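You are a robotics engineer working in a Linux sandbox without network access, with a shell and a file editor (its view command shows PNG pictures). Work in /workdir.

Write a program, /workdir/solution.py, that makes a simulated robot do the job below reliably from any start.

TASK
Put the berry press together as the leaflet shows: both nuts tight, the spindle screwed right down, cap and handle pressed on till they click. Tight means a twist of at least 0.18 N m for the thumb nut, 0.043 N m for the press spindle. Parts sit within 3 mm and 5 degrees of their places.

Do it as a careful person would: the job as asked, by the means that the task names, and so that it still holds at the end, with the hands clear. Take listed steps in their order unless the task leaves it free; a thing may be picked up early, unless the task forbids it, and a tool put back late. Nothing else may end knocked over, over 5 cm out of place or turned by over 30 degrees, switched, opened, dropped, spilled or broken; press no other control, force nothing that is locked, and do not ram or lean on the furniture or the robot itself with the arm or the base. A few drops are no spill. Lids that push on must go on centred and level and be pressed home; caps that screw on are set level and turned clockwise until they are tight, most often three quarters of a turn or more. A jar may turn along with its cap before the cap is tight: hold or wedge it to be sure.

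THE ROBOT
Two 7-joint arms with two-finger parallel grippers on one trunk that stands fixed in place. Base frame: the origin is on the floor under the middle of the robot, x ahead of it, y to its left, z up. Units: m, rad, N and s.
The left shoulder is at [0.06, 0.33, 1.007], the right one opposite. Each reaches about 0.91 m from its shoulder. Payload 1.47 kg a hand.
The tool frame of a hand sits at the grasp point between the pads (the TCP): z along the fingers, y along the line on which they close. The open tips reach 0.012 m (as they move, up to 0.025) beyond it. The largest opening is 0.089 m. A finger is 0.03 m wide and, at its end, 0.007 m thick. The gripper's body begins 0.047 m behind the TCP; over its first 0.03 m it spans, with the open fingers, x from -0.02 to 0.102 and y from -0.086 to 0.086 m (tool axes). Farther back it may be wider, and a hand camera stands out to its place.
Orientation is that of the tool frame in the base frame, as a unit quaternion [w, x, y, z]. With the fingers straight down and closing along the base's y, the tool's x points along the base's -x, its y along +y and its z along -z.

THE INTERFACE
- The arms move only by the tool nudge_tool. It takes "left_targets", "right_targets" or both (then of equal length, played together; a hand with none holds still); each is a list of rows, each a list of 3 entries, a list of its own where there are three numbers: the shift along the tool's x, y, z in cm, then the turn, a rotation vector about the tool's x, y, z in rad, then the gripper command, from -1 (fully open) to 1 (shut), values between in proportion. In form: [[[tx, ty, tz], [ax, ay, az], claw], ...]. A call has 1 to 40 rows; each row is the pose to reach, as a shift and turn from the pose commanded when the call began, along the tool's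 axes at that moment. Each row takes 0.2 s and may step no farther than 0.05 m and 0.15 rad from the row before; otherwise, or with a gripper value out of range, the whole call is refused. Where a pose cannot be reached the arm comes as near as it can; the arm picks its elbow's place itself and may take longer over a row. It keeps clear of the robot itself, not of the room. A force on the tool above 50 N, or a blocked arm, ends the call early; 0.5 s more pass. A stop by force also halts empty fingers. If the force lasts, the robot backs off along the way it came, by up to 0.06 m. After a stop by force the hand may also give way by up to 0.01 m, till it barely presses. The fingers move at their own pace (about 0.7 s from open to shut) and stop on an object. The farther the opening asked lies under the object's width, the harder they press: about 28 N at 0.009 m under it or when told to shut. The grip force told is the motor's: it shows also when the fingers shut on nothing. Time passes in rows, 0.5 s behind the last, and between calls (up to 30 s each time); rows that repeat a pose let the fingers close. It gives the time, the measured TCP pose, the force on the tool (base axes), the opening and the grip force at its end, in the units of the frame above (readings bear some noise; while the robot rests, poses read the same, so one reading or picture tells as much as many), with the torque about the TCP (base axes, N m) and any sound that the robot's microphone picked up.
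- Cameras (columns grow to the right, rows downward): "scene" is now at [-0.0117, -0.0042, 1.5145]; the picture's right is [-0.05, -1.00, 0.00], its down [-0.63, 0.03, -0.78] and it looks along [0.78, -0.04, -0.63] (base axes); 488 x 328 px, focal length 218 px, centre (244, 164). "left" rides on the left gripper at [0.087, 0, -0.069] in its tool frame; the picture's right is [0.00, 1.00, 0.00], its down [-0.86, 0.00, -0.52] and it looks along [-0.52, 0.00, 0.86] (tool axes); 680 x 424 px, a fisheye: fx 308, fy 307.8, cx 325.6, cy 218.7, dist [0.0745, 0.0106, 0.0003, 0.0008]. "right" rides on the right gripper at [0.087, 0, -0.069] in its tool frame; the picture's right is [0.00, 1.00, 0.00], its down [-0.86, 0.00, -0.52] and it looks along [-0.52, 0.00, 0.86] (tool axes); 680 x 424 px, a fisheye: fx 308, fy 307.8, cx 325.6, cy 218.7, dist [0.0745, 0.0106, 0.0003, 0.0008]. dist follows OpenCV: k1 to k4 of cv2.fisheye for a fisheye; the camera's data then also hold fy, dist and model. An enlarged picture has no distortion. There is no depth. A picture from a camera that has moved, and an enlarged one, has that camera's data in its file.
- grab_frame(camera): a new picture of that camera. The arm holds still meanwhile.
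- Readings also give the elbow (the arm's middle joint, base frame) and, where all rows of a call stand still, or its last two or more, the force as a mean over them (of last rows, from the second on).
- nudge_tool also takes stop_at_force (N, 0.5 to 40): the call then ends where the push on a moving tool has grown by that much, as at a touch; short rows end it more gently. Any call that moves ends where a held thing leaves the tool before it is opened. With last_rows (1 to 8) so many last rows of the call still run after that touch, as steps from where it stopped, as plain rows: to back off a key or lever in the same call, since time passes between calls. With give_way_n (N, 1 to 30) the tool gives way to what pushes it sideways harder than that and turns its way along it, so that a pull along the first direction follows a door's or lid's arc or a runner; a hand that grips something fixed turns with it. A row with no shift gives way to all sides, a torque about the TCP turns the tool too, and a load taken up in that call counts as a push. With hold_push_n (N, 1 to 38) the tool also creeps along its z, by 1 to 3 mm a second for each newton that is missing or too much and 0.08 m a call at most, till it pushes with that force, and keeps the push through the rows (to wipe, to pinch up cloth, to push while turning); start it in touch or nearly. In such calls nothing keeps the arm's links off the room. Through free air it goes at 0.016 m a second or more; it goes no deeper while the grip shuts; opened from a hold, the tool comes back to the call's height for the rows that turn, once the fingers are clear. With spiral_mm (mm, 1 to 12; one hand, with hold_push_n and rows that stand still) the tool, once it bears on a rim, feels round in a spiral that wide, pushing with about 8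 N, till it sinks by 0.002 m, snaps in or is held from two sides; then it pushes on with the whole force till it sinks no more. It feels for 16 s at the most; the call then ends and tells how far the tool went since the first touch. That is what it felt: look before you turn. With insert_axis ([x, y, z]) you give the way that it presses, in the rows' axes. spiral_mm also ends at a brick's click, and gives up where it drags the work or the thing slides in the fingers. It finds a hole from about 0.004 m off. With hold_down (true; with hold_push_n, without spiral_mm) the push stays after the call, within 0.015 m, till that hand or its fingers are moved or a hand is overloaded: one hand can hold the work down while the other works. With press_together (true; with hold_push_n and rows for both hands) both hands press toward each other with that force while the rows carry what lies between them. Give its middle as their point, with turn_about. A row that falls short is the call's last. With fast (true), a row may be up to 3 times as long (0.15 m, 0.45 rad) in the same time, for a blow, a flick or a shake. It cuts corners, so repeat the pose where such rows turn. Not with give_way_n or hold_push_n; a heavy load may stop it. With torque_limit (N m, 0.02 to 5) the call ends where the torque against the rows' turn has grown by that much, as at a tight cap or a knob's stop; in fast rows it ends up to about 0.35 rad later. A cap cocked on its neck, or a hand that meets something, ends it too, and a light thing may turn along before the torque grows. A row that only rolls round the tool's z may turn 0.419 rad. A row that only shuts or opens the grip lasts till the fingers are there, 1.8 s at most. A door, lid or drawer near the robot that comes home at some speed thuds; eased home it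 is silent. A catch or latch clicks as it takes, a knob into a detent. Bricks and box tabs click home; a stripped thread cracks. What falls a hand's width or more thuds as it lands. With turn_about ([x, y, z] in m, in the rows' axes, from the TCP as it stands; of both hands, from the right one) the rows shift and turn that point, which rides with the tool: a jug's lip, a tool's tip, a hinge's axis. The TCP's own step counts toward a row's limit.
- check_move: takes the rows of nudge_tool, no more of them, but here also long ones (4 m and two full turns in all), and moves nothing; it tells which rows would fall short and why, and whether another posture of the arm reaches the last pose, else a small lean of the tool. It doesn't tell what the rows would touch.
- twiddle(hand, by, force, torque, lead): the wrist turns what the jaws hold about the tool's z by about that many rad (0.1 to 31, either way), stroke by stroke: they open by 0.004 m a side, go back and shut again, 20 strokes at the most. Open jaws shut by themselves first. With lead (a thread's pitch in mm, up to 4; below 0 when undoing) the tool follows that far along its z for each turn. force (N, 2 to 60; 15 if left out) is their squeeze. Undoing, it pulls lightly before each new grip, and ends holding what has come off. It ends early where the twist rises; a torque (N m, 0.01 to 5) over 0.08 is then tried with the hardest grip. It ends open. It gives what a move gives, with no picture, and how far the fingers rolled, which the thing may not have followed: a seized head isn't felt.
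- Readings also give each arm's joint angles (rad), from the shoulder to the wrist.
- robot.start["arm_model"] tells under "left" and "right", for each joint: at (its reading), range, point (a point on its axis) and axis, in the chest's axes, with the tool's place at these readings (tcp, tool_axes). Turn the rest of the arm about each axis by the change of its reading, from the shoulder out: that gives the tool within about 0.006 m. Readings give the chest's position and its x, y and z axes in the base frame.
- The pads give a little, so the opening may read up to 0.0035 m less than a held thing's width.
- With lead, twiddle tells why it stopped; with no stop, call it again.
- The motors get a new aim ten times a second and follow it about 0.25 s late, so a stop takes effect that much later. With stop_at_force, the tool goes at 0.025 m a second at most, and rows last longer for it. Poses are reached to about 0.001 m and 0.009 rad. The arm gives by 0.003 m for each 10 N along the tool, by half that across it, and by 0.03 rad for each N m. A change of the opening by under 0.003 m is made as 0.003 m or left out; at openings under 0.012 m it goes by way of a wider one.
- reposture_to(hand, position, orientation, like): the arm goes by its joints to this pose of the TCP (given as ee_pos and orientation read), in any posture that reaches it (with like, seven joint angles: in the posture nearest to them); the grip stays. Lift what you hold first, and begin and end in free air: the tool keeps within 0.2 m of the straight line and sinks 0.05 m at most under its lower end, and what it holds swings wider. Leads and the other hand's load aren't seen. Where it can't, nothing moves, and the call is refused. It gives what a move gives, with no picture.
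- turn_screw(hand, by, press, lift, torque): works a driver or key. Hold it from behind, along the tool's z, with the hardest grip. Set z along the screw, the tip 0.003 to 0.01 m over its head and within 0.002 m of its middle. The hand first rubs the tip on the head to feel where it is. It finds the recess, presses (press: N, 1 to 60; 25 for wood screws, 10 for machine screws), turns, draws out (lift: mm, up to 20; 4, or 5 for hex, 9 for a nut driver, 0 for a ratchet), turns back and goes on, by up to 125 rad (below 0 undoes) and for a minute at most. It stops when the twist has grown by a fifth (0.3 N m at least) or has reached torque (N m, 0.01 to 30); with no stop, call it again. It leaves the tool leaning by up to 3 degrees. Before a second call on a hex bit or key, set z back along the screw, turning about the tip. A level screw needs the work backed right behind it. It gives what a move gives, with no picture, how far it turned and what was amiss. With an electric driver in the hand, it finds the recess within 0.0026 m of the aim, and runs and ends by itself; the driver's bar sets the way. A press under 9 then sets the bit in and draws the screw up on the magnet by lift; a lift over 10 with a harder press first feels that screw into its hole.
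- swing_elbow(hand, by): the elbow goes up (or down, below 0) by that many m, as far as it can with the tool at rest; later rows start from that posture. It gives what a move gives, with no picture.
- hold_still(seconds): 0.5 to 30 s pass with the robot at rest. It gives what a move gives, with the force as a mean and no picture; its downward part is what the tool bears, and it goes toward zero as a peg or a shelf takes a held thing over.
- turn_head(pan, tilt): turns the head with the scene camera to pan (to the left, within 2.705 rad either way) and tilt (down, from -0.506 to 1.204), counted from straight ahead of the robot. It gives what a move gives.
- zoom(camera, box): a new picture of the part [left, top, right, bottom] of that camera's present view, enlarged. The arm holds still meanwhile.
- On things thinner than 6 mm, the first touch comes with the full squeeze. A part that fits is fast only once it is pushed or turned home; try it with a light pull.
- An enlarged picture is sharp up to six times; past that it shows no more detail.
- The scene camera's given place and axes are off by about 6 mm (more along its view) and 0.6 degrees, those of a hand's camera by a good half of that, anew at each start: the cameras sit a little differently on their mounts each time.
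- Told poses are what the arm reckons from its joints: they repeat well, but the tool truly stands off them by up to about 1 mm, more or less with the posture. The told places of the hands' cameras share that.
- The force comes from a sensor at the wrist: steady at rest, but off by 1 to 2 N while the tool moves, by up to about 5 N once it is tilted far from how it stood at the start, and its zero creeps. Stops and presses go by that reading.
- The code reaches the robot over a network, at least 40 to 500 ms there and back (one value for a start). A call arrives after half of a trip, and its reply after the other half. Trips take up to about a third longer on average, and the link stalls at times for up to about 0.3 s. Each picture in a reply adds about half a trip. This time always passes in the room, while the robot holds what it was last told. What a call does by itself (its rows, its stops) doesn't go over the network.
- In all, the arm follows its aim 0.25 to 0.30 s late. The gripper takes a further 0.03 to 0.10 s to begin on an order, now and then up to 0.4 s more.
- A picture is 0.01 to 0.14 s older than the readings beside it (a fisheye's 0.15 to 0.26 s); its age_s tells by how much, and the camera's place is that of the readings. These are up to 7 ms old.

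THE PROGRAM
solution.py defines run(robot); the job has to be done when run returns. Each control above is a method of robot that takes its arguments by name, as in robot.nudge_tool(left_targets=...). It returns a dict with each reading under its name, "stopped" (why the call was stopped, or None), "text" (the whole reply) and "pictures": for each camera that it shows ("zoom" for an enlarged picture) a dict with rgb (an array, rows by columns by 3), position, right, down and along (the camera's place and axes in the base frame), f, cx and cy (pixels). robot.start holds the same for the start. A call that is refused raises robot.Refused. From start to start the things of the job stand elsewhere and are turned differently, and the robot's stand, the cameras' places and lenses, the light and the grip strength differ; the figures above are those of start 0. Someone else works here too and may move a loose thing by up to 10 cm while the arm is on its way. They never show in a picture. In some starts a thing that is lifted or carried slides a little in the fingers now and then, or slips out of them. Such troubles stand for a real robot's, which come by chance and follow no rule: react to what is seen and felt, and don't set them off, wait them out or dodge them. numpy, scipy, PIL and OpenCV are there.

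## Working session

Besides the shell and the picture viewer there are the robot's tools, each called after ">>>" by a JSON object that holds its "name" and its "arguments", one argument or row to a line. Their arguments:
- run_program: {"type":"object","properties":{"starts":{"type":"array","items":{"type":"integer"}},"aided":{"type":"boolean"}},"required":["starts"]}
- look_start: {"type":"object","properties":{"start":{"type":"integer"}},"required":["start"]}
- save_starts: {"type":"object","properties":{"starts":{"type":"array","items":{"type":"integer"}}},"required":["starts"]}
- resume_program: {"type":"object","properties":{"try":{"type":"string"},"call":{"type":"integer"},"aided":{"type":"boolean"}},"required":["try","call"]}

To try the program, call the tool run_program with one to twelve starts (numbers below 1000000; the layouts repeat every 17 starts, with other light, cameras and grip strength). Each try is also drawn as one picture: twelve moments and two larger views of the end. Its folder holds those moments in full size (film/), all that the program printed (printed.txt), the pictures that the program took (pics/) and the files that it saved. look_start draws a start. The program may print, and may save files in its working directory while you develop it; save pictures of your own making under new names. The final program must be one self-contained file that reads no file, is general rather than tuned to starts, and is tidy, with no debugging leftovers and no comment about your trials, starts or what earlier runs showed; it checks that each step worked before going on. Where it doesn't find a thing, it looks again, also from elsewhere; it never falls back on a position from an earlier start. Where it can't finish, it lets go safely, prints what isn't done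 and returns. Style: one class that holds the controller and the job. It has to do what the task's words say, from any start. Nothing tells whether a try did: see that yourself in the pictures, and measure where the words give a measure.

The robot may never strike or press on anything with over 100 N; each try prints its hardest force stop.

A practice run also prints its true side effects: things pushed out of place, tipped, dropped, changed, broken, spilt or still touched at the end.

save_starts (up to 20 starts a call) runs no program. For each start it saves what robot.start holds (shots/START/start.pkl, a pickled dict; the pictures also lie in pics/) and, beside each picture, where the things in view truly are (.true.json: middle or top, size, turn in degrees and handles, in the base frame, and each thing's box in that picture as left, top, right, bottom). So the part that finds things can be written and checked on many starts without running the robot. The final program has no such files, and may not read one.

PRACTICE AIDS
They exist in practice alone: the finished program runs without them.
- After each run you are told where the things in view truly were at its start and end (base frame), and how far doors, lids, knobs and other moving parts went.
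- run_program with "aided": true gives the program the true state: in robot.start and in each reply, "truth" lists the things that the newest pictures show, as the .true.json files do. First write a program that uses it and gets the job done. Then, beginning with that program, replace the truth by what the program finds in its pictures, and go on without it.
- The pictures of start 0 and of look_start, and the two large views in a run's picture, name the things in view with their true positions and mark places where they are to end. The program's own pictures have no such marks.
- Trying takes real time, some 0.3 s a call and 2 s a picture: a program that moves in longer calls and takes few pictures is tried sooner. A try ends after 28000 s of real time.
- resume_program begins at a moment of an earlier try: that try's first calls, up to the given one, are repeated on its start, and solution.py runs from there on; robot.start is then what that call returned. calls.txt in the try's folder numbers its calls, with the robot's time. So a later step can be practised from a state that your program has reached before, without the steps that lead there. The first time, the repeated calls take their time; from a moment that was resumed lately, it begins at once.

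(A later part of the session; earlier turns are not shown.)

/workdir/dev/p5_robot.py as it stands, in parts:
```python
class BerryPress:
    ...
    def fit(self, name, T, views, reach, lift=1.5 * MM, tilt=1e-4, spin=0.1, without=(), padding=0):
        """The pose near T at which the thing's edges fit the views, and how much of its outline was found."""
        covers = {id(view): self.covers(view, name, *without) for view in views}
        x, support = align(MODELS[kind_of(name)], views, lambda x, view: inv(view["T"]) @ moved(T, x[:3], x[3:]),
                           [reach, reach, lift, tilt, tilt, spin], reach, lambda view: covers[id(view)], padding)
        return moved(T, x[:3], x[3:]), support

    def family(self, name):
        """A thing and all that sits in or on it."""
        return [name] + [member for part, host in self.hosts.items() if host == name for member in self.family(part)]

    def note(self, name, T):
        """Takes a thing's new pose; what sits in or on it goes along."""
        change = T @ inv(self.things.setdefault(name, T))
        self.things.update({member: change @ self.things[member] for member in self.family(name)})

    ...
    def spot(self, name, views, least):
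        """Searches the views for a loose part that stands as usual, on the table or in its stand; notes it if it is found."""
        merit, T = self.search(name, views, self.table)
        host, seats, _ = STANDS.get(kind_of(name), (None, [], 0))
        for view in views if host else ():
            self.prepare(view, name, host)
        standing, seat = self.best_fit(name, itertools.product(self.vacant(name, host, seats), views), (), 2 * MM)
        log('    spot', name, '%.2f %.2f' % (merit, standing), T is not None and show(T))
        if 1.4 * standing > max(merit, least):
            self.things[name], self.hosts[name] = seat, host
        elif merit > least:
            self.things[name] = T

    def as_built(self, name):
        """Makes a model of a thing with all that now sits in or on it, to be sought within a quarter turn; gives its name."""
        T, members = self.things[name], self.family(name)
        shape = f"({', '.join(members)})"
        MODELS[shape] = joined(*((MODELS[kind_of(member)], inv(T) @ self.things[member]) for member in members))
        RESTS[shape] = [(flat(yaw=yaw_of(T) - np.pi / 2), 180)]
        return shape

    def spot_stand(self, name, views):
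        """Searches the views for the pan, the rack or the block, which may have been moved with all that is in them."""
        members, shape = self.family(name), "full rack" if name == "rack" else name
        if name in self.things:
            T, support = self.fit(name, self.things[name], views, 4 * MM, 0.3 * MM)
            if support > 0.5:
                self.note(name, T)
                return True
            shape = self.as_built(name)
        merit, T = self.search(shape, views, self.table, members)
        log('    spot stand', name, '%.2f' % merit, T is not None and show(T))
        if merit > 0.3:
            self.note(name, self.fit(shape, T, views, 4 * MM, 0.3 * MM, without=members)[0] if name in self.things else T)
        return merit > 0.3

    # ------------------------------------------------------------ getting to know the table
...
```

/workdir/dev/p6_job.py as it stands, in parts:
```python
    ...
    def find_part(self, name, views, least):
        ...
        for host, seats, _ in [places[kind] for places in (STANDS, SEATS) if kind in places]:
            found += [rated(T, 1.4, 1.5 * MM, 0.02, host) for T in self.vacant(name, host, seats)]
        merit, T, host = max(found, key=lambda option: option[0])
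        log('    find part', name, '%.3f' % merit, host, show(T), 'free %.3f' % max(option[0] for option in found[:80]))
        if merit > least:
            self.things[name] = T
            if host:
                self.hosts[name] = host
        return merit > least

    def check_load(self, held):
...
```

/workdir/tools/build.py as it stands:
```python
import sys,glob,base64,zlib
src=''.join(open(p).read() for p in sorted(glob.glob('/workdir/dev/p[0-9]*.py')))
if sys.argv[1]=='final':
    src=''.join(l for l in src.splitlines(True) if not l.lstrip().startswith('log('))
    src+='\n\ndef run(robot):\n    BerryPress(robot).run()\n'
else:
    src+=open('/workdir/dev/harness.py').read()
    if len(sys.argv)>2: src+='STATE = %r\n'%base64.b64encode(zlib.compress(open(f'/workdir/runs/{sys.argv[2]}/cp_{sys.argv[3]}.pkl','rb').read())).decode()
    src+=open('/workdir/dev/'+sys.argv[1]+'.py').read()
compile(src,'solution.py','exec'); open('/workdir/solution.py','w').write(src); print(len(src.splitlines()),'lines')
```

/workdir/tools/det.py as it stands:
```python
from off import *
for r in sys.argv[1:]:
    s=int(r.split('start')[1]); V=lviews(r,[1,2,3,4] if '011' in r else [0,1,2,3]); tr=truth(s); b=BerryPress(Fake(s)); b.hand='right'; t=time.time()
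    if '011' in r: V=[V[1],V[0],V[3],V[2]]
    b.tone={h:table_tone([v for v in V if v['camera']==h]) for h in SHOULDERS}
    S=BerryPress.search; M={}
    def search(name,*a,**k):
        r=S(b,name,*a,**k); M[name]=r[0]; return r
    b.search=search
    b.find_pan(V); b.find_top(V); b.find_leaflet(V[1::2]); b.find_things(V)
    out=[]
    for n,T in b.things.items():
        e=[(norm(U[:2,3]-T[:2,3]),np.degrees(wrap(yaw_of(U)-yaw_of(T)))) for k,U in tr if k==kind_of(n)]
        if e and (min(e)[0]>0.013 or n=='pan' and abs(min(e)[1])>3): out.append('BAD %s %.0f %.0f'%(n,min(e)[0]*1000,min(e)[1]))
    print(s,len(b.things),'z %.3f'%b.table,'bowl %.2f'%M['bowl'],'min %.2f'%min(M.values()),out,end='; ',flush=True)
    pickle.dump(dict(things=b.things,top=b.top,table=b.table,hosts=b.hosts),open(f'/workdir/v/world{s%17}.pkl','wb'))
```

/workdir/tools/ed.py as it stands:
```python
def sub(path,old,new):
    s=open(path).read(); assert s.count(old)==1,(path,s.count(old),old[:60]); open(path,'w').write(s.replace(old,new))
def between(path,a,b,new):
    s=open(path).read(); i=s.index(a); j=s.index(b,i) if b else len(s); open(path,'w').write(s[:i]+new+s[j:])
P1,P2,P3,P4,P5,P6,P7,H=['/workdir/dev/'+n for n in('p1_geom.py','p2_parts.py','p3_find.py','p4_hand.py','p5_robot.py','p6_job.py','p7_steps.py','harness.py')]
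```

```bash
cd /workdir && cat dev/p7_steps.py
```

```text
    # ------------------------------------------------------------ the steps of the leaflet

    def insert(self, name):
        """Fetches a part and lowers it to a free seat, unless it is there, and keeps hold of it; gives the seat's pose."""
        host, seats, depth = SEATS[kind_of(name)]
        for _ in range(5):
            there, free = self.in_place(name), self.vacant(name, host, seats)
            if there:
                nearest = min(free, key=lambda T: norm((T - self.things[name])[:2, 3]))
                free = [moved(nearest, UP * (self.things[name] - nearest)[2, 3])]
            goals = np.vstack([turned(T, SYMMETRY[kind_of(name)]) for T in free])
            goal = self.take(name, goals, True, 0 if there else depth * MM)
            if goal is not None:
                seat = inv(self.things[host]) @ goal
                if there:
                    self.move(moved(self.tool(), (goal - self.tool())[:3, 3] * [1, 1, 0]), step=0.002)
                else:
                    self.lift(0.04)
                    self.lower_into(host, seat, depth * MM)
                return self.things[host] @ seat
            if there:
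                break
            self.stage(name, free)
        raise RuntimeError(f"no grip on the {name} suits its place")

    def confirm(self, name, seat):
        """Looks whether a part that has been let go sits in its seat."""
        self.things[name] = seat
        view = self.look_at(self.points_of(name), 0.012)
        T, support = self.fit(name, seat, [view], 3 * MM, lift=2 * MM, tilt=0.02)
        log('CONFIRM', name, rel(inv(seat) @ T), '%.2f' % support)
        if support < 0.25 or norm((T - seat)[:3, 3]) > 4 * MM:
            self.lost[name] = self.forget(name)[:3, 3]
            raise RuntimeError(f"the {name} is not in its place")

    def in_place(self, name):
        return self.hosts.get(name) == SEATS[kind_of(name)][0]

    def put_in(self, name):
        if not self.in_place(name):
            seat = self.insert(name)
            self.let_go(SEATS[kind_of(name)][0])
            self.confirm(name, seat)

    def put_staves_in(self, count):
        """Puts staves in until so many are: stray ones before those in the rack, and of these the nearest."""
        while sum(map(self.in_place, STAVES)) < count:
            self.put_in(min(STAVES, key=lambda name: (self.in_place(name), name in self.hosts,
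                                                      norm(self.things[name][:3, 3] - SHOULDERS["left"]))))

    def touch_top(self, name):
        """Sets the shut fingertips on the middle of a part's top; gives the height of that in the pan."""
        top = self.things[name][:3, 3] + UP * (surface(kind_of(name))[:, 2].max() + fingertip(0))
        hand = min(SHOULDERS, key=lambda hand: max(stretch(hand, upright(top, 0)), 0.98) + 0.001 * (hand != self.hand))
        self.use(hand)
        self.gap[hand], T = 0, upright(top, bearing(hand, top))
        self.travel(moved(T, UP * 0.02))
        self.move(moved(T, UP * 0.009), step=0.01)
        if not self.feel(moved(T, -UP * 0.012), 3, step=0.002):
            self.lost[name] = self.forget(name)[:3, 3]
            raise RuntimeError(f"the {name} is not in its place")
        return self.tool()[2, 3] - fingertip(0) - self.things["pan"][2, 3]

    def press_on(self, name):
        """Puts a part on and presses it straight down, ever harder, until it clicks."""
        if not self.in_place(name):
            self.sounds = []
            self.put_in(name)
        self.touch_top(name)
        rest, pushed = self.force(), np.zeros(3)
        for _ in range(16):
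            force = self.force() - rest
            if force[2] > 41 or "snap" in self.sounds and force[2] > 12:
                break
            step = np.clip(force * 0.5 * MM, -2 * MM, 2 * MM) * [1, 1, 0] - UP * 2.5 * MM
            pushed += step
            self.move(moved(self.tool(), step))
        self.move(moved(self.tool(), -pushed), moved(self.tool(), UP * 0.02 - pushed), step=0.005)
        log('TOP', name, [sound for sound in self.sounds if sound])
        if "snap" not in self.sounds:
            raise RuntimeError(f"the {name} did not click")

    def screw_on(self, name):
        """Sets a screw on its thread and turns it until it is tight and right down."""
        (host, _, _), (lead, torque, height) = SEATS[kind_of(name)], THREADS[kind_of(name)]
        self.things[name], self.hosts[name], self.load = self.insert(name), host, None
        for _ in range(6):
            stopped = self.call("twiddle", hand=self.hand, by=25, lead=lead, force=15, torque=torque)["stopped"]
            if stopped:
                break
        self.gap[self.hand] = self.opening()
        self.move(drawn_in(self.hand, backed(self.tool(), 0.05), 0.99), step=0.02)
        self.things[name][2, 3] = self.things["pan"][2, 3] + height * MM
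        rise = self.touch_top(name) - surface(kind_of(name))[:, 2].max() - height * MM
        log('RISE', name, '%.1f' % (rise * 1000), stopped)
        self.things[name][2, 3] += rise
        self.move(moved(self.tool(), UP * 0.02), step=0.01)
        if rise > 3 * MM or "twist" not in (stopped or ""):
            raise RuntimeError(f"the {name} is not screwed down tight")

    def get_ready(self):
        views = self.survey()
        self.calibrate("right")
        self.calibrate("left")
        self.refine(views)
        self.lost = {name: self.things["pan"][:3, 3] for name in [*NUTS, *SEATS, "block"]
                     if name not in self.things and name not in ("stave", "nut")}

    def steps(self):
        yield "look over the table", self.get_ready
        yield "bring the pan within reach", self.bring_pan_near
        yield "put the sieve in", functools.partial(self.put_in, "sieve")
        for count, name in enumerate(STAVES, 1):
            yield f"put {name} in", functools.partial(self.put_staves_in, count)
        for name in "hoop", "ram":
            yield f"put the {name} in", functools.partial(self.put_in, name)
        yield "press the cap on", functools.partial(self.press_on, "cap")
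        yield "put the yoke on", functools.partial(self.put_in, "yoke")
        for name in NUTS:
            yield f"screw {name} on", functools.partial(self.screw_on, name)
        yield "screw the spindle down", functools.partial(self.screw_on, "spindle")
        yield "press the handle on", functools.partial(self.press_on, "handle")

    # ------------------------------------------------------------ seeing it through

    def recover(self):
        """After a mishap: gets the hand clear and empty, and finds what is lost."""
        if self.load:
            self.lift(0.04)
            self.put_away()
        elif self.tool()[2, 3] < 1.05:
            self.set_fingers(max(self.gap[self.hand], self.opening() + 4 * MM))
            self.feel(drawn_in(self.hand, backed(self.tool(), 0.04), 0.99), 12)

    def persist(self, step):
        """Does a step, and tries again after a mishap; gives whether it got done."""
        patience = 10
        while patience > 0:
            try:
                if patience < 10:
                    self.recover()
                for name in list(self.lost):
                    self.look_for(name)
                step()
                return True
            except Exception as trouble:
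                print(f"Trouble: {trouble}"[:160])
                log(traceback.format_exc() if not isinstance(trouble, RuntimeError) else '')
                patience -= 1 if isinstance(trouble, (RuntimeError, self.robot.Refused)) else 5
        return False

    def run(self):
        steps = self.steps()
        for words, step in steps:
            if not self.persist(step):
                print("Not done:", ", ".join([words] + [words for words, _ in steps]))
                self.lost = {}
                self.persist(self.recover)
                break
        else:
            print("The berry press is together.")
        self.lost = {}
        self.persist(self.park)
```

```bash
cd /workdir && sed -n 262,326p dev/p6_job.py
```

```text
        return None

    def grip(self, name, grip, width):
        self.gap[self.hand], before = width + ROOM, self.things[name]
        self.travel(drawn_in(self.hand, backed(before @ grip, 0.06), 0.985))
        if not self.locate(name):
            raise RuntimeError(f"the {name} is not where it was seen")
        now = self.things[name]
        self.close_on(name, width, moved(before, (now - before)[:3, 3], UP * yaw_of(now @ inv(before))) @ grip)

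    def close_on(self, name, width, T):
        self.move(backed(T, 0.03), step=0.02)
        self.feel(T, 5, step=0.005)
        if norm(self.tool()[:3, 3] - T[:3, 3]) > 2.5 * MM:
            raise RuntimeError(f"the fingers did not get to the {name}")
        self.set_fingers(0)
        if not max(width - 4.5 * MM, 1.5 * MM) < self.opening() < width + 3 * MM:
            self.set_fingers(width + ROOM)
            raise RuntimeError(f"the fingers did not close on the {name}")
        self.load = name, moved(inv(T) @ self.forget(name), (inv(self.tool()) @ T)[:3, 3] * [1, 0, 1])
        self.span = self.opening()

    def lift(self, height):
        """Raises the part in the hand; one that jams is let go rather than forced."""
        name = self.load[0]
        if self.feel(drawn_in(self.hand, moved(self.tool(), UP * height), 0.995), 18, step=0.005):
            self.let_go()
            self.lost[name] = self.things[name][:3, 3]
            raise RuntimeError(f"the {name} is stuck")

    def let_go(self, host=None):
        name, held = self.load
        self.things[name], self.load = self.tool() @ held, None
        if host:
            self.hosts[name] = host
        self.set_fingers(self.span + ROOM + 2 * MM)
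        self.move(drawn_in(self.hand, backed(self.tool(), 0.05), 0.99), step=0.02)

    def lower_into(self, host, seat, depth):
        """Lowers the part in the hand to its seat, a pose in the host's frame, feeling round for it if it catches."""
        name, held = self.load

        def tool_for(rise):
            return moved(self.things[host] @ seat @ inv(self.load[1]), UP * rise)

        def seated(force):
            touched = self.feel(tool_for(-0.008 - 0.0005 * force), force, step=0.002)
            log('OFF', self.load[0], touched, rel(inv(self.things[host] @ seat) @ self.tool() @ self.load[1]))
            return (self.tool() - tool_for(0))[2, 3] < np.clip(0.4 * depth, 3.5 * MM, 8 * MM)

        for attempt in range(4):
            self.travel(drawn_in(self.hand, tool_for(depth + 0.018), 0.99))
            self.check_load(held)
            if not self.locate(host):
                continue
            self.move(tool_for(depth + 0.013), tool_for(depth + 0.007), step=0.01)
            if norm((self.tool() - tool_for(0))[:2, 3]) > 3 * MM:
                break
            if seated(4) or seated(8):
                return
            if attempt and name != "yoke":      # circling would only cock the yoke on one of its two studs
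                self.play([self.tool()] * 3, hold_push_n=7, spiral_mm=2 + attempt, insert_axis=(-self.tool()[2, :3]).tolist())
                if seated(5):
                    return
            self.lift((tool_for(depth + 0.015) - self.tool())[2, 3])
```

```bash
cd /workdir && ls runs | tail -32 | tr '\n' ' '; nproc; time tools/py tools/t2.py 027_start79 027_start85 025_start68 025_start75 028_start83 2>&1 | tail -30
```

```text
022_start22 022_start24 023_start18 023_start20 023_start22 023_start24 024_start64 024_start65 024_start66 024_start67 025_start68 025_start69 025_start70 025_start71 025_start72 025_start73 025_start74 025_start75 026_start71 027_start76 027_start77 027_start78 027_start79 027_start80 027_start81 027_start82 027_start83 027_start84 027_start85 027_start88 027_start91 028_start83 2
79 p/13 v1 m0.16 no | r/1 v0 m0.19 no | b/1 v3 m0.79 0.8mm -0.6
85 p/11 v0 m0.00 no | r/1 v2 m0.67 2.3mm 0.5 | b/1 v0 m0.00 no
85 p/15 v0 m0.00 no | r/1 v0 m0.00 no | b/1 v0 m0.00 no
85 p/16 v0 m0.00 no | r/1 v0 m0.00 no | b/1 v0 m0.00 no
68 p/10 v3 m0.41 2.1mm 0.0 | r/1 v3 m0.59 1.7mm -0.3 | b/1 v0 m0.00 no
68 p/10 v0 m0.00 no | r/1 v0 m0.11 no | b/1 v0 m0.00 no
68 p/15 v1 m0.39 1.6mm 0.1 | r/1 v0 m0.00 no | b/1 v3 m0.76 2.4mm -0.4
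68 p/16 v0 m0.00 no | r/1 v0 m0.00 no | b/1 v0 m0.02 no
68 p/16 v1 m0.33 3.0mm -0.1 | r/1 v0 m0.00 no | b/1 v3 m0.81 1.3mm -0.5
75 p/16 v0 m0.00 no | r/1 v0 m0.00 no | b/1 v0 m0.06 no
75 p/16 v1 m0.25 no | r/1 v0 m0.00 no | b/1 v3 m0.79 2.4mm 0.9
83 p/14 v3 m0.40 0.7mm 0.1 | r/1 v2 m0.56 0.4mm -0.2 | b/1 v1 m0.48 1.3mm 0.7
83 p/14 v2 m0.37 1.2mm 0.2 | r/1 v3 m0.71 0.4mm 0.0 | b/1 v1 m0.20 no
83 p/14 v3 m0.20 no | r/1 v3 m0.67 0.5mm -0.3 | b/1 v1 m0.00 no
83 p/14 v3 m0.36 0.6mm 0.2 | r/1 v1 m0.32 10.9mm -0.5 | b/1 v3 m0.77 1.2mm 0.3
real	0m57.129s
user	0m56.734s
sys	0m0.370s
```

```bash
cd /workdir && cat > /tmp/p.py <<'EOF'
from ed import *
sub(P5,'''        members, shape = self.family(name), "full rack" if name == "rack" else name
        if name in self.things:''','''        members, shape, least = self.family(name), "full rack" if name == "rack" else name, 0.3
        if name in self.things:''')
sub(P5,'''            shape = self.as_built(name)
''','''            shape, least = self.as_built(name), 0.18 if name == "pan" else 0.4
''')
sub(P5,'''        if merit > 0.3:
            self.note(name, self.fit(shape''','''        if merit > least:
            self.note(name, self.fit(shape''')
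sub(P5,'''        return merit > 0.3
''','''        return merit > least
''')
EOF
tools/py /tmp/p.py && time tools/py tools/t2.py 027_start79 025_start68 025_start75 028_start83 2>&1 | tail -30
```

```text
79 p/13 v1 m0.16 no | r/1 v0 m0.19 no | b/1 v3 m0.79 0.8mm -0.6
68 p/10 v3 m0.41 2.1mm 0.0 | r/1 v3 m0.59 1.7mm -0.3 | b/1 v0 m0.00 no
68 p/10 v0 m0.00 no | r/1 v0 m0.10 no | b/1 v0 m0.00 no
68 p/15 v1 m0.18 1.4mm 90.6 | r/1 v0 m0.00 no | b/1 v3 m0.76 2.4mm -0.4
68 p/16 v0 m0.00 no | r/1 v0 m0.00 no | b/1 v0 m0.01 no
68 p/16 v1 m0.34 3.0mm -0.1 | r/1 v0 m0.00 no | b/1 v3 m0.80 1.3mm -0.5
75 p/16 v0 m0.00 no | r/1 v0 m0.00 no | b/1 v0 m0.05 no
75 p/16 v1 m0.25 3.2mm -0.4 | r/1 v0 m0.00 no | b/1 v3 m0.79 2.4mm 0.9
83 p/14 v3 m0.40 0.7mm 0.1 | r/1 v2 m0.56 0.4mm -0.2 | b/1 v1 m0.45 1.3mm 0.7
83 p/14 v2 m0.37 1.2mm 0.2 | r/1 v3 m0.71 0.4mm 0.0 | b/1 v1 m0.19 no
83 p/14 v3 m0.25 1.6mm 4.4 | r/1 v3 m0.67 0.5mm -0.3 | b/1 v1 m0.00 no
83 p/14 v3 m0.36 0.6mm 0.2 | r/1 v1 m0.33 no | b/1 v3 m0.77 1.2mm 0.3
real	0m54.828s
user	0m54.401s
sys	0m0.371s
```

```bash
cd /workdir && (time tools/py tools/det.py runs/027_start91 runs/027_start76 runs/027_start88 runs/025_start70 2>&1 | tail -12) ; (time tools/py tools/calall.py 0 "027_start[89][18]*" 2>&1 | tail -12); (time tools/py tools/dry.py 3 12 2>&1 | tail -8)
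```

```text
91 21 z 0.739 bowl 0.57 min 0.45 []; 76 21 z 0.744 bowl 0.72 min 0.51 []; 88 21 z 0.743 bowl 0.71 min 0.42 []; 70 21 z 0.742 bowl 0.59 min 0.42 []; 027_start81 r 698.0 38.2 -83.0 s0.94 d[ 2  1 -1] | l 696.8 39.3 -82.6 s0.94 d[3 0 1]
027_start88 r 583.5 89.6 -97.8 s0.93 d[ 4  0 -6] | l 582.4 90.1 -98.1 s0.94 d[-2  1  2]
027_start91 r 546.0 -20.4 2.0 s0.91 d[5 4 1]
3 t21 short 0 pull r [-49. -10.] sieve:l0 hoop:l10 ram:l0 cap:l0 yoke:r0 nut1:r0 nut2:r0 nut2:l0 spindle:r7 spindle:r3 spindle:r33 spindle:l0 handle:r0
12 t6 short 0 pull l [-119.   53.] sieve:r0 s2:l20 s1:l20 hoop:l10 ram:l0 cap:r0 yoke:r0 nut1:r0 nut2:r0 nut2:l0 spindle:r0 handle:r0
real	0m56.301s
user	0m56.742s
sys	0m0.667s

real	0m11.377s
user	0m11.143s
sys	0m0.228s

real	0m27.149s
user	0m27.006s
sys	0m0.140s
```

```bash
cd /workdir && sed -i 's/0.18 if name == "pan" else 0.4/0.24 if name == "pan" else 0.4/' dev/p5_robot.py && rm -rf dev_ctx9 && cp -r dev dev_ctx9 && python3 tools/build.py final && grep -n "log(\|traceback\|open(\|pickle\|truth\|import " solution.py; python3 -m pyflakes solution.py 2>&1 | head; awk 'length>130' solution.py | wc -l; grep -n "#" solution.py | grep -v "# ----" | cut -c1-170
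```

```text
2022 lines
7:import bisect
8:import functools
9:import itertools
11:import cv2
12:import numpy as np
13:from scipy import ndimage, spatial
14:from scipy.spatial.transform import Rotation
536:    red, green, blue = np.moveaxis(np.log(view["soft"] + 8), -1, 0)
python3.13: No module named pyflakes
0
85:# A model is a list of solids (for hiding and clearance) and of edge samples (for fitting).
86:# Their sizes are given in mm. An edge sample is a point, its tangent, and the direction
87:# toward the darker side where that is known.
192:# A view is a picture without distortion: rgb, its blurred copy, f, centre and the camera's pose T.
276:# Each part stands on z = 0 of its own frame, the way up that it has in the finished press.
405:# What a thing rests on, where that is not what is seen of it.
413:# The ways in which a thing can lie on the table, the usual one first, each with the turn (degrees) after
414:# which it looks the same again; 0 where every turn does.
427:# For each part of the press: what it goes into or onto, its seats there, and how far (mm) it is lowered to them.
440:# Screws: the thread's lead (mm), the twist to tighten with (N m), and the height (mm) in the pan when tight.
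461:# Where the fingers may take a part: the spot (they close along its y), its width there, and how deep (mm beyond the
462:# TCP) the spot lies between the pads. A part is fitted by its first spot, with the fingers leaning by up to LEANS degrees.
526:# Ranges of the three tones, each counted from the table's.
657:COARSE = 3  # pixels to a cell of the maps below
926:        self.hand = None        # the hand at work; the other one is parked
927:        self.load = None        # the part in that hand, and its pose in the tool's frame
928:        self.span = 0.0         # the opening at which it was gripped
929:        self.tone = {}          # the table's colour in each camera
930:        self.table = None       # the height of the table's top
931:        self.top = None         # its outline
932:        self.things = {}        # the poses of all that stands on it
933:        self.hosts = {}         # for a thing that sits in or on another one, that one's name
934:        self.lost = {}          # the things that have to be looked for, and where they were last
935:        self.doubts = {}        # how often in a row a thing was not recognised where it should be
936:        self.awkward = []       # poses in which a part could not be gripped as needed
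937:        self.posture = {}       # each arm's joint angles when it is parked
938:        self.sounds = []        # what has been heard
1610:            if attempt and name != "yoke":      # circling would only cock the yoke on one of its two studs
```

```bash
cd /workdir && sed -n 1,275p solution.py
```

```text
"""Puts the berry press together as its leaflet shows.

The parts are known by their shapes and colours. They are found with the hands' cameras, and each is looked at
closely before it is gripped, once more in the fingers, and again in its seat. Seats and tops are felt by force,
screws are turned to a torque, and the push fits are pressed until they are heard to click.
"""
import bisect
import functools
import itertools

import cv2
import numpy as np
from scipy import ndimage, spatial
from scipy.spatial.transform import Rotation

MM = 0.001
UP = np.array([0.0, 0.0, 1.0])
EYE = np.eye(4)


# ---------------------------------------------------------------- poses

def pose(shift=(0, 0, 0), turn=(0, 0, 0)):
    """A 4 x 4 pose from a shift and a rotation vector."""
    T = np.eye(4)
    T[:3, :3] = cv2.Rodrigues(np.array(turn, float))[0]
    T[:3, 3] = shift
    return T


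def flat(x=0.0, y=0.0, z=0.0, yaw=0.0):
    return pose((x, y, z), (0, 0, yaw))


def inv(T):
    out = np.eye(4)
    out[:3, :3] = T[:3, :3].T
    out[:3, 3] = -T[:3, :3].T @ T[:3, 3]
    return out


def apply(T, points):
    return np.asarray(points, float) @ T[:3, :3].T + T[:3, 3]


def moved(T, shift=(0, 0, 0), turn=(0, 0, 0)):
    """T shifted, and turned about its own origin, along the outer axes."""
    out = pose(turn=turn) @ T
    out[:3, 3] = T[:3, 3] + shift
    return out


def turn_of(T):
    return Rotation.from_matrix(T[:3, :3]).as_rotvec()


def yaw_of(T):
    return float(np.arctan2(T[1, 0] - T[0, 1], T[0, 0] + T[1, 1]))


def norm(v):
    return float(np.linalg.norm(v))


def unit(v):
    v = np.asarray(v, float)
    return v / np.maximum(np.linalg.norm(v, axis=-1, keepdims=True), 1e-12)


def heading(angle):
    return np.array([np.cos(angle), np.sin(angle), 0.0])


def wrap(angle, period=2 * np.pi):
    return (angle + period / 2) % period - period / 2


def swing(a, b):
    """The least rotation vector that takes direction a to direction b."""
    axis = np.cross(a, b)
    return unit(axis) * np.arctan2(norm(axis), np.dot(a, b))


# ---------------------------------------------------------------- shapes
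# A model is a list of solids (for hiding and clearance) and of edge samples (for fitting).
# Their sizes are given in mm. An edge sample is a point, its tangent, and the direction
# toward the darker side where that is known.

def at(x=0.0, y=0.0, z=0.0, degrees=0.0):
    return flat(x * MM, y * MM, z * MM, np.radians(degrees))


def slab(half_x, half_y, z0, z1, place=EYE, paint=None):
    return dict(T=place @ at(z=(z0 + z1) / 2), half=np.array([half_x, half_y, (z1 - z0) / 2]) * MM, paint=paint)


def tube(radius, z0, z1, bore=0.0, place=EYE, paint=None):
    return dict(slab(radius, radius, z0, z1, place, paint), radius=radius * MM, bore=bore * MM)


def samples(points, tangents, dark, place):
    R = place[:3, :3].T
    return np.hstack([apply(place, points * MM), unit(tangents) @ R, dark @ R])


def ring(radius, z, place=EYE, dark=0, count=40, arc=(0, 360)):
    """A circle; dark is 1 where it is darker outside and -1 where it is darker inside."""
    a = np.radians(arc[0] + (arc[1] - arc[0]) * (np.arange(count) + 0.5) / count)
    out = np.c_[np.cos(a), np.sin(a), 0 * a]
    return samples(out * radius + UP * z, np.cross(UP, out), out * dark, place)


def line(a, b, place=EYE, dark=(0, 0, 0), count=8):
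    a, b = np.array(a, float), np.array(b, float)
    share = (np.arange(count)[:, None] + 1.0) / (count + 1)
    return samples(a + share * (b - a), np.tile(b - a, (count, 1)), np.tile(dark, (count, 1)), place)


def limb(radius, z0, z1, place=EYE, dark=0, count=6):
    """The two sides of a cylinder, which shift with the viewpoint: axis point, axis, radius, dark."""
    axis = line((0, 0, z0), (0, 0, z1), place, count=count)[:, :6]
    return np.vstack([np.c_[axis, np.full(count, side * radius * MM), np.full(count, dark)] for side in (1, -1)])


def box_edges(half_x, half_y, z0, z1, place=EYE, count=8):
    corners = [(half_x, half_y), (-half_x, half_y), (-half_x, -half_y), (half_x, -half_y)]
    edges = []
    for a, b in zip(corners, corners[1:] + corners[:1]):
        edges += [line((*a, z0), (*b, z0), place, count=count), line((*a, z1), (*b, z1), place, count=count),
                  line((*a, z0), (*a, z1), place, count=count)]
    return edges


def model(solids, edges, limbs=()):
    return dict(solids=list(solids), edges=np.vstack([np.zeros((0, 9)), *edges]),
                limbs=np.vstack([np.zeros((0, 8)), *limbs]))


def placed(solids, T):
    return [dict(solid, T=T @ solid["T"]) for solid in solids]


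def span_in_circle(start, way, radius):
    a = np.maximum((way[:, :2] ** 2).sum(1), 1e-14)
    b = (start[:, :2] * way[:, :2]).sum(1)
    square = b * b - a * ((start[:, :2] ** 2).sum(1) - radius ** 2)
    root = np.sqrt(np.maximum(square, 0))
    return np.where(square > 0, (-b - root) / a, np.inf), np.where(square > 0, (-b + root) / a, -np.inf)


def entry(starts, ends, solid, shrink):
    """How far along, from 0 to 1, each of some straight lines enters the solid; infinite where it misses."""
    back = inv(solid["T"])
    start = apply(back, starts)
    way = apply(back, ends) - start
    way[np.abs(way) < 1e-9] = 1e-9
    half = solid["half"] - shrink
    low, high = (-half - start) / way, (half - start) / way
    enter = np.maximum(np.minimum(low, high).max(1), 0)
    leave = np.minimum(np.maximum(low, high).min(1), 1)
    if "radius" in solid and (enter < leave).any():
        a, b = span_in_circle(start, way, solid["radius"] - shrink)
        enter, leave = np.maximum(enter, a), np.minimum(leave, b)
        if solid["bore"]:
            a, b = span_in_circle(start, way, solid["bore"] + shrink)
            enter = np.where((a <= enter) & (enter < b), b, enter)
    return np.where(enter < leave, enter, np.inf)


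def hidden(points, eye, solids, shrink=0.25 * MM):
    """Which points the solids hide from the eye."""
    out = np.zeros(len(points), bool)
    for solid in solids:
        out |= entry(points, eye, solid, shrink) < np.inf
    return out


def distance(points, solids):
    """How far each point is from the nearest solid."""
    out = np.full(len(points), np.inf)
    for solid in solids:
        p = apply(inv(solid["T"]), points)
        d = np.abs(p) - solid["half"]
        if "radius" in solid:
            r = np.hypot(p[:, 0], p[:, 1])
            d = np.c_[np.maximum(r - solid["radius"], solid["bore"] - r if solid["bore"] else -1.0), d[:, 2]]
        out = np.minimum(out, np.linalg.norm(np.maximum(d, 0), axis=1) + np.minimum(d.max(1), 0))
    return out


# ---------------------------------------------------------------- fitting models to pictures
# A view is a picture without distortion: rgb, its blurred copy, f, centre and the camera's pose T.

def project(view, points):
    """Pixels of points that are given in the camera's frame."""
    return points[..., :2] / np.maximum(points[..., 2:], 1e-3) * view["f"] + view["centre"]


def all_edges(shape, eye):
    """The edge samples of a model, with the cylinders' sides as the eye (in the model's frame) sees them."""
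    centre, axis, radius, dark = np.split(shape["limbs"], [3, 6, 7], axis=1)
    toward = eye - centre
    toward -= axis * (toward * axis).sum(1, keepdims=True)
    sine = np.clip(np.abs(radius) / np.maximum(np.linalg.norm(toward, axis=1, keepdims=True), 1e-6), 0, 1)
    out = unit(toward) * sine + np.cross(axis, unit(toward)) * np.sign(radius) * np.sqrt(1 - sine ** 2)
    return np.vstack([shape["edges"], np.hstack([centre + out * np.abs(radius), axis, out * dark])])


def outline(shape, seen_as, view, covers=(), border=4):
    """The visible edge samples of a model at the pose seen_as; covers are solids in the camera's frame."""
    eye = inv(seen_as)[:3, 3]
    edges = all_edges(shape, eye)
    points = apply(seen_as, edges[:, :3])
    pixels = project(view, points)
    along = project(view, points + 1e-4 * edges[:, 3:6] @ seen_as[:3, :3].T) - pixels
    normals = unit(along)[:, ::-1] * [1, -1]
    darker = ((project(view, points + 1e-4 * edges[:, 6:] @ seen_as[:3, :3].T) - pixels) * normals).sum(1)
    keep = (points[:, 2] > 0.02) & (pixels > border).all(1) & (pixels < np.array(view["rgb"].shape[1::-1]) - border).all(1)
    keep[keep] = ~hidden(edges[keep, :3], eye, shape["solids"]) & ~hidden(points[keep], np.zeros(3), covers, -0.6 * MM)
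    normals[darker < 0] *= -1
    return dict(index=np.flatnonzero(keep), points=edges[keep, :3], pixels=pixels[keep], normals=normals[keep],
                signed=np.abs(darker[keep]) > 1e-6, scale=view["f"] / points[keep, 2])


def edge_strength(slope, signed):
    """0 to 1 from the colour's slope toward the normal; a signed edge has to get darker that way."""
    size = np.linalg.norm(slope, axis=-1) * np.where(signed, slope.sum(-1) < 0, 1)
    return size ** 2 / (size ** 2 + 30.0), size


def find_edges(view, seen, window):
    """For each sample, the offset along its normal to the best edge within window pixels, and its strength."""
    steps = np.arange(-np.ceil(window) - 2, np.ceil(window) + 2.1, 0.5, dtype=np.float32)
    where = (seen["pixels"][:, None] + steps[None, :, None] * seen["normals"][:, None]).astype(np.float32)
    colours = cv2.remap(view["soft"], where[..., 0], where[..., 1], cv2.INTER_LINEAR, borderMode=cv2.BORDER_REPLICATE)
    strength, size = edge_strength((colours[:, 4:] - colours[:, :-4]) / 2, seen["signed"][:, None])
    steps = steps[3:-3]
    left, middle, right = size[:, :-2], size[:, 1:-1], size[:, 2:]
    score = np.sqrt(middle) * strength[:, 1:-1] * (middle >= left) * (middle > right) * np.exp(-(steps / window) ** 2)
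    rows, best = np.arange(len(score)), score.argmax(1)
    left, middle, right = left[rows, best], middle[rows, best], right[rows, best]
    fine = 0.25 * (right - left) / np.maximum(2 * middle - left - right, 1e-6)
    return steps[best] + np.clip(fine, -0.25, 0.25), strength[rows, best + 1] * (score[rows, best] > 0)


def align(shape, views, seen_as, spread, reach=1.5 * MM, covers=None, padding=0):
    """Fits the numbers x of seen_as(x, view), each about 0 +- its spread, so that the model lies on the edges.

    Gives x and the share of the visible outline, with padding more samples, that then lies on an edge."""
    spread = np.asarray(spread, float)
    x, support = np.zeros(len(spread)), 0.0
    for share in (1, 1, 0.6, 0.4, 0.25, 0.15, 0.1, 0.1):
        normal, pull, hits, count = np.diag(spread ** -2), -x * spread ** -2, 0.0, 0
        for view in views:
            T = seen_as(x, view)
            seen = outline(shape, T, view, covers(view) if covers else ())
            if len(seen["index"]) < 4:
                continue
            scale = np.median(seen["scale"])
            tight = max(1.5, 0.3 * MM * scale)
            window = max(tight, min(reach * share * scale, 30))
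            offset, strength = find_edges(view, seen, window)
            slopes = np.array([((project(view, apply(seen_as(x + step, view), seen["points"])) - seen["pixels"])
                                * seen["normals"]).sum(1) for step in np.eye(len(x)) * 1e-5]).T / 1e-5
            weight = strength / (1 + (offset / (0.5 * window)) ** 2) / window ** 2
            normal += slopes.T @ (slopes * weight[:, None])
            pull += slopes.T @ (offset * weight)
            hits += (strength * (np.abs(offset) < tight)).sum()
            count += len(offset)
        x = x + np.linalg.solve(normal, pull)
        support = hits / max(count + padding, 20)
    return x, support


# ---------------------------------------------------------------- the parts
```

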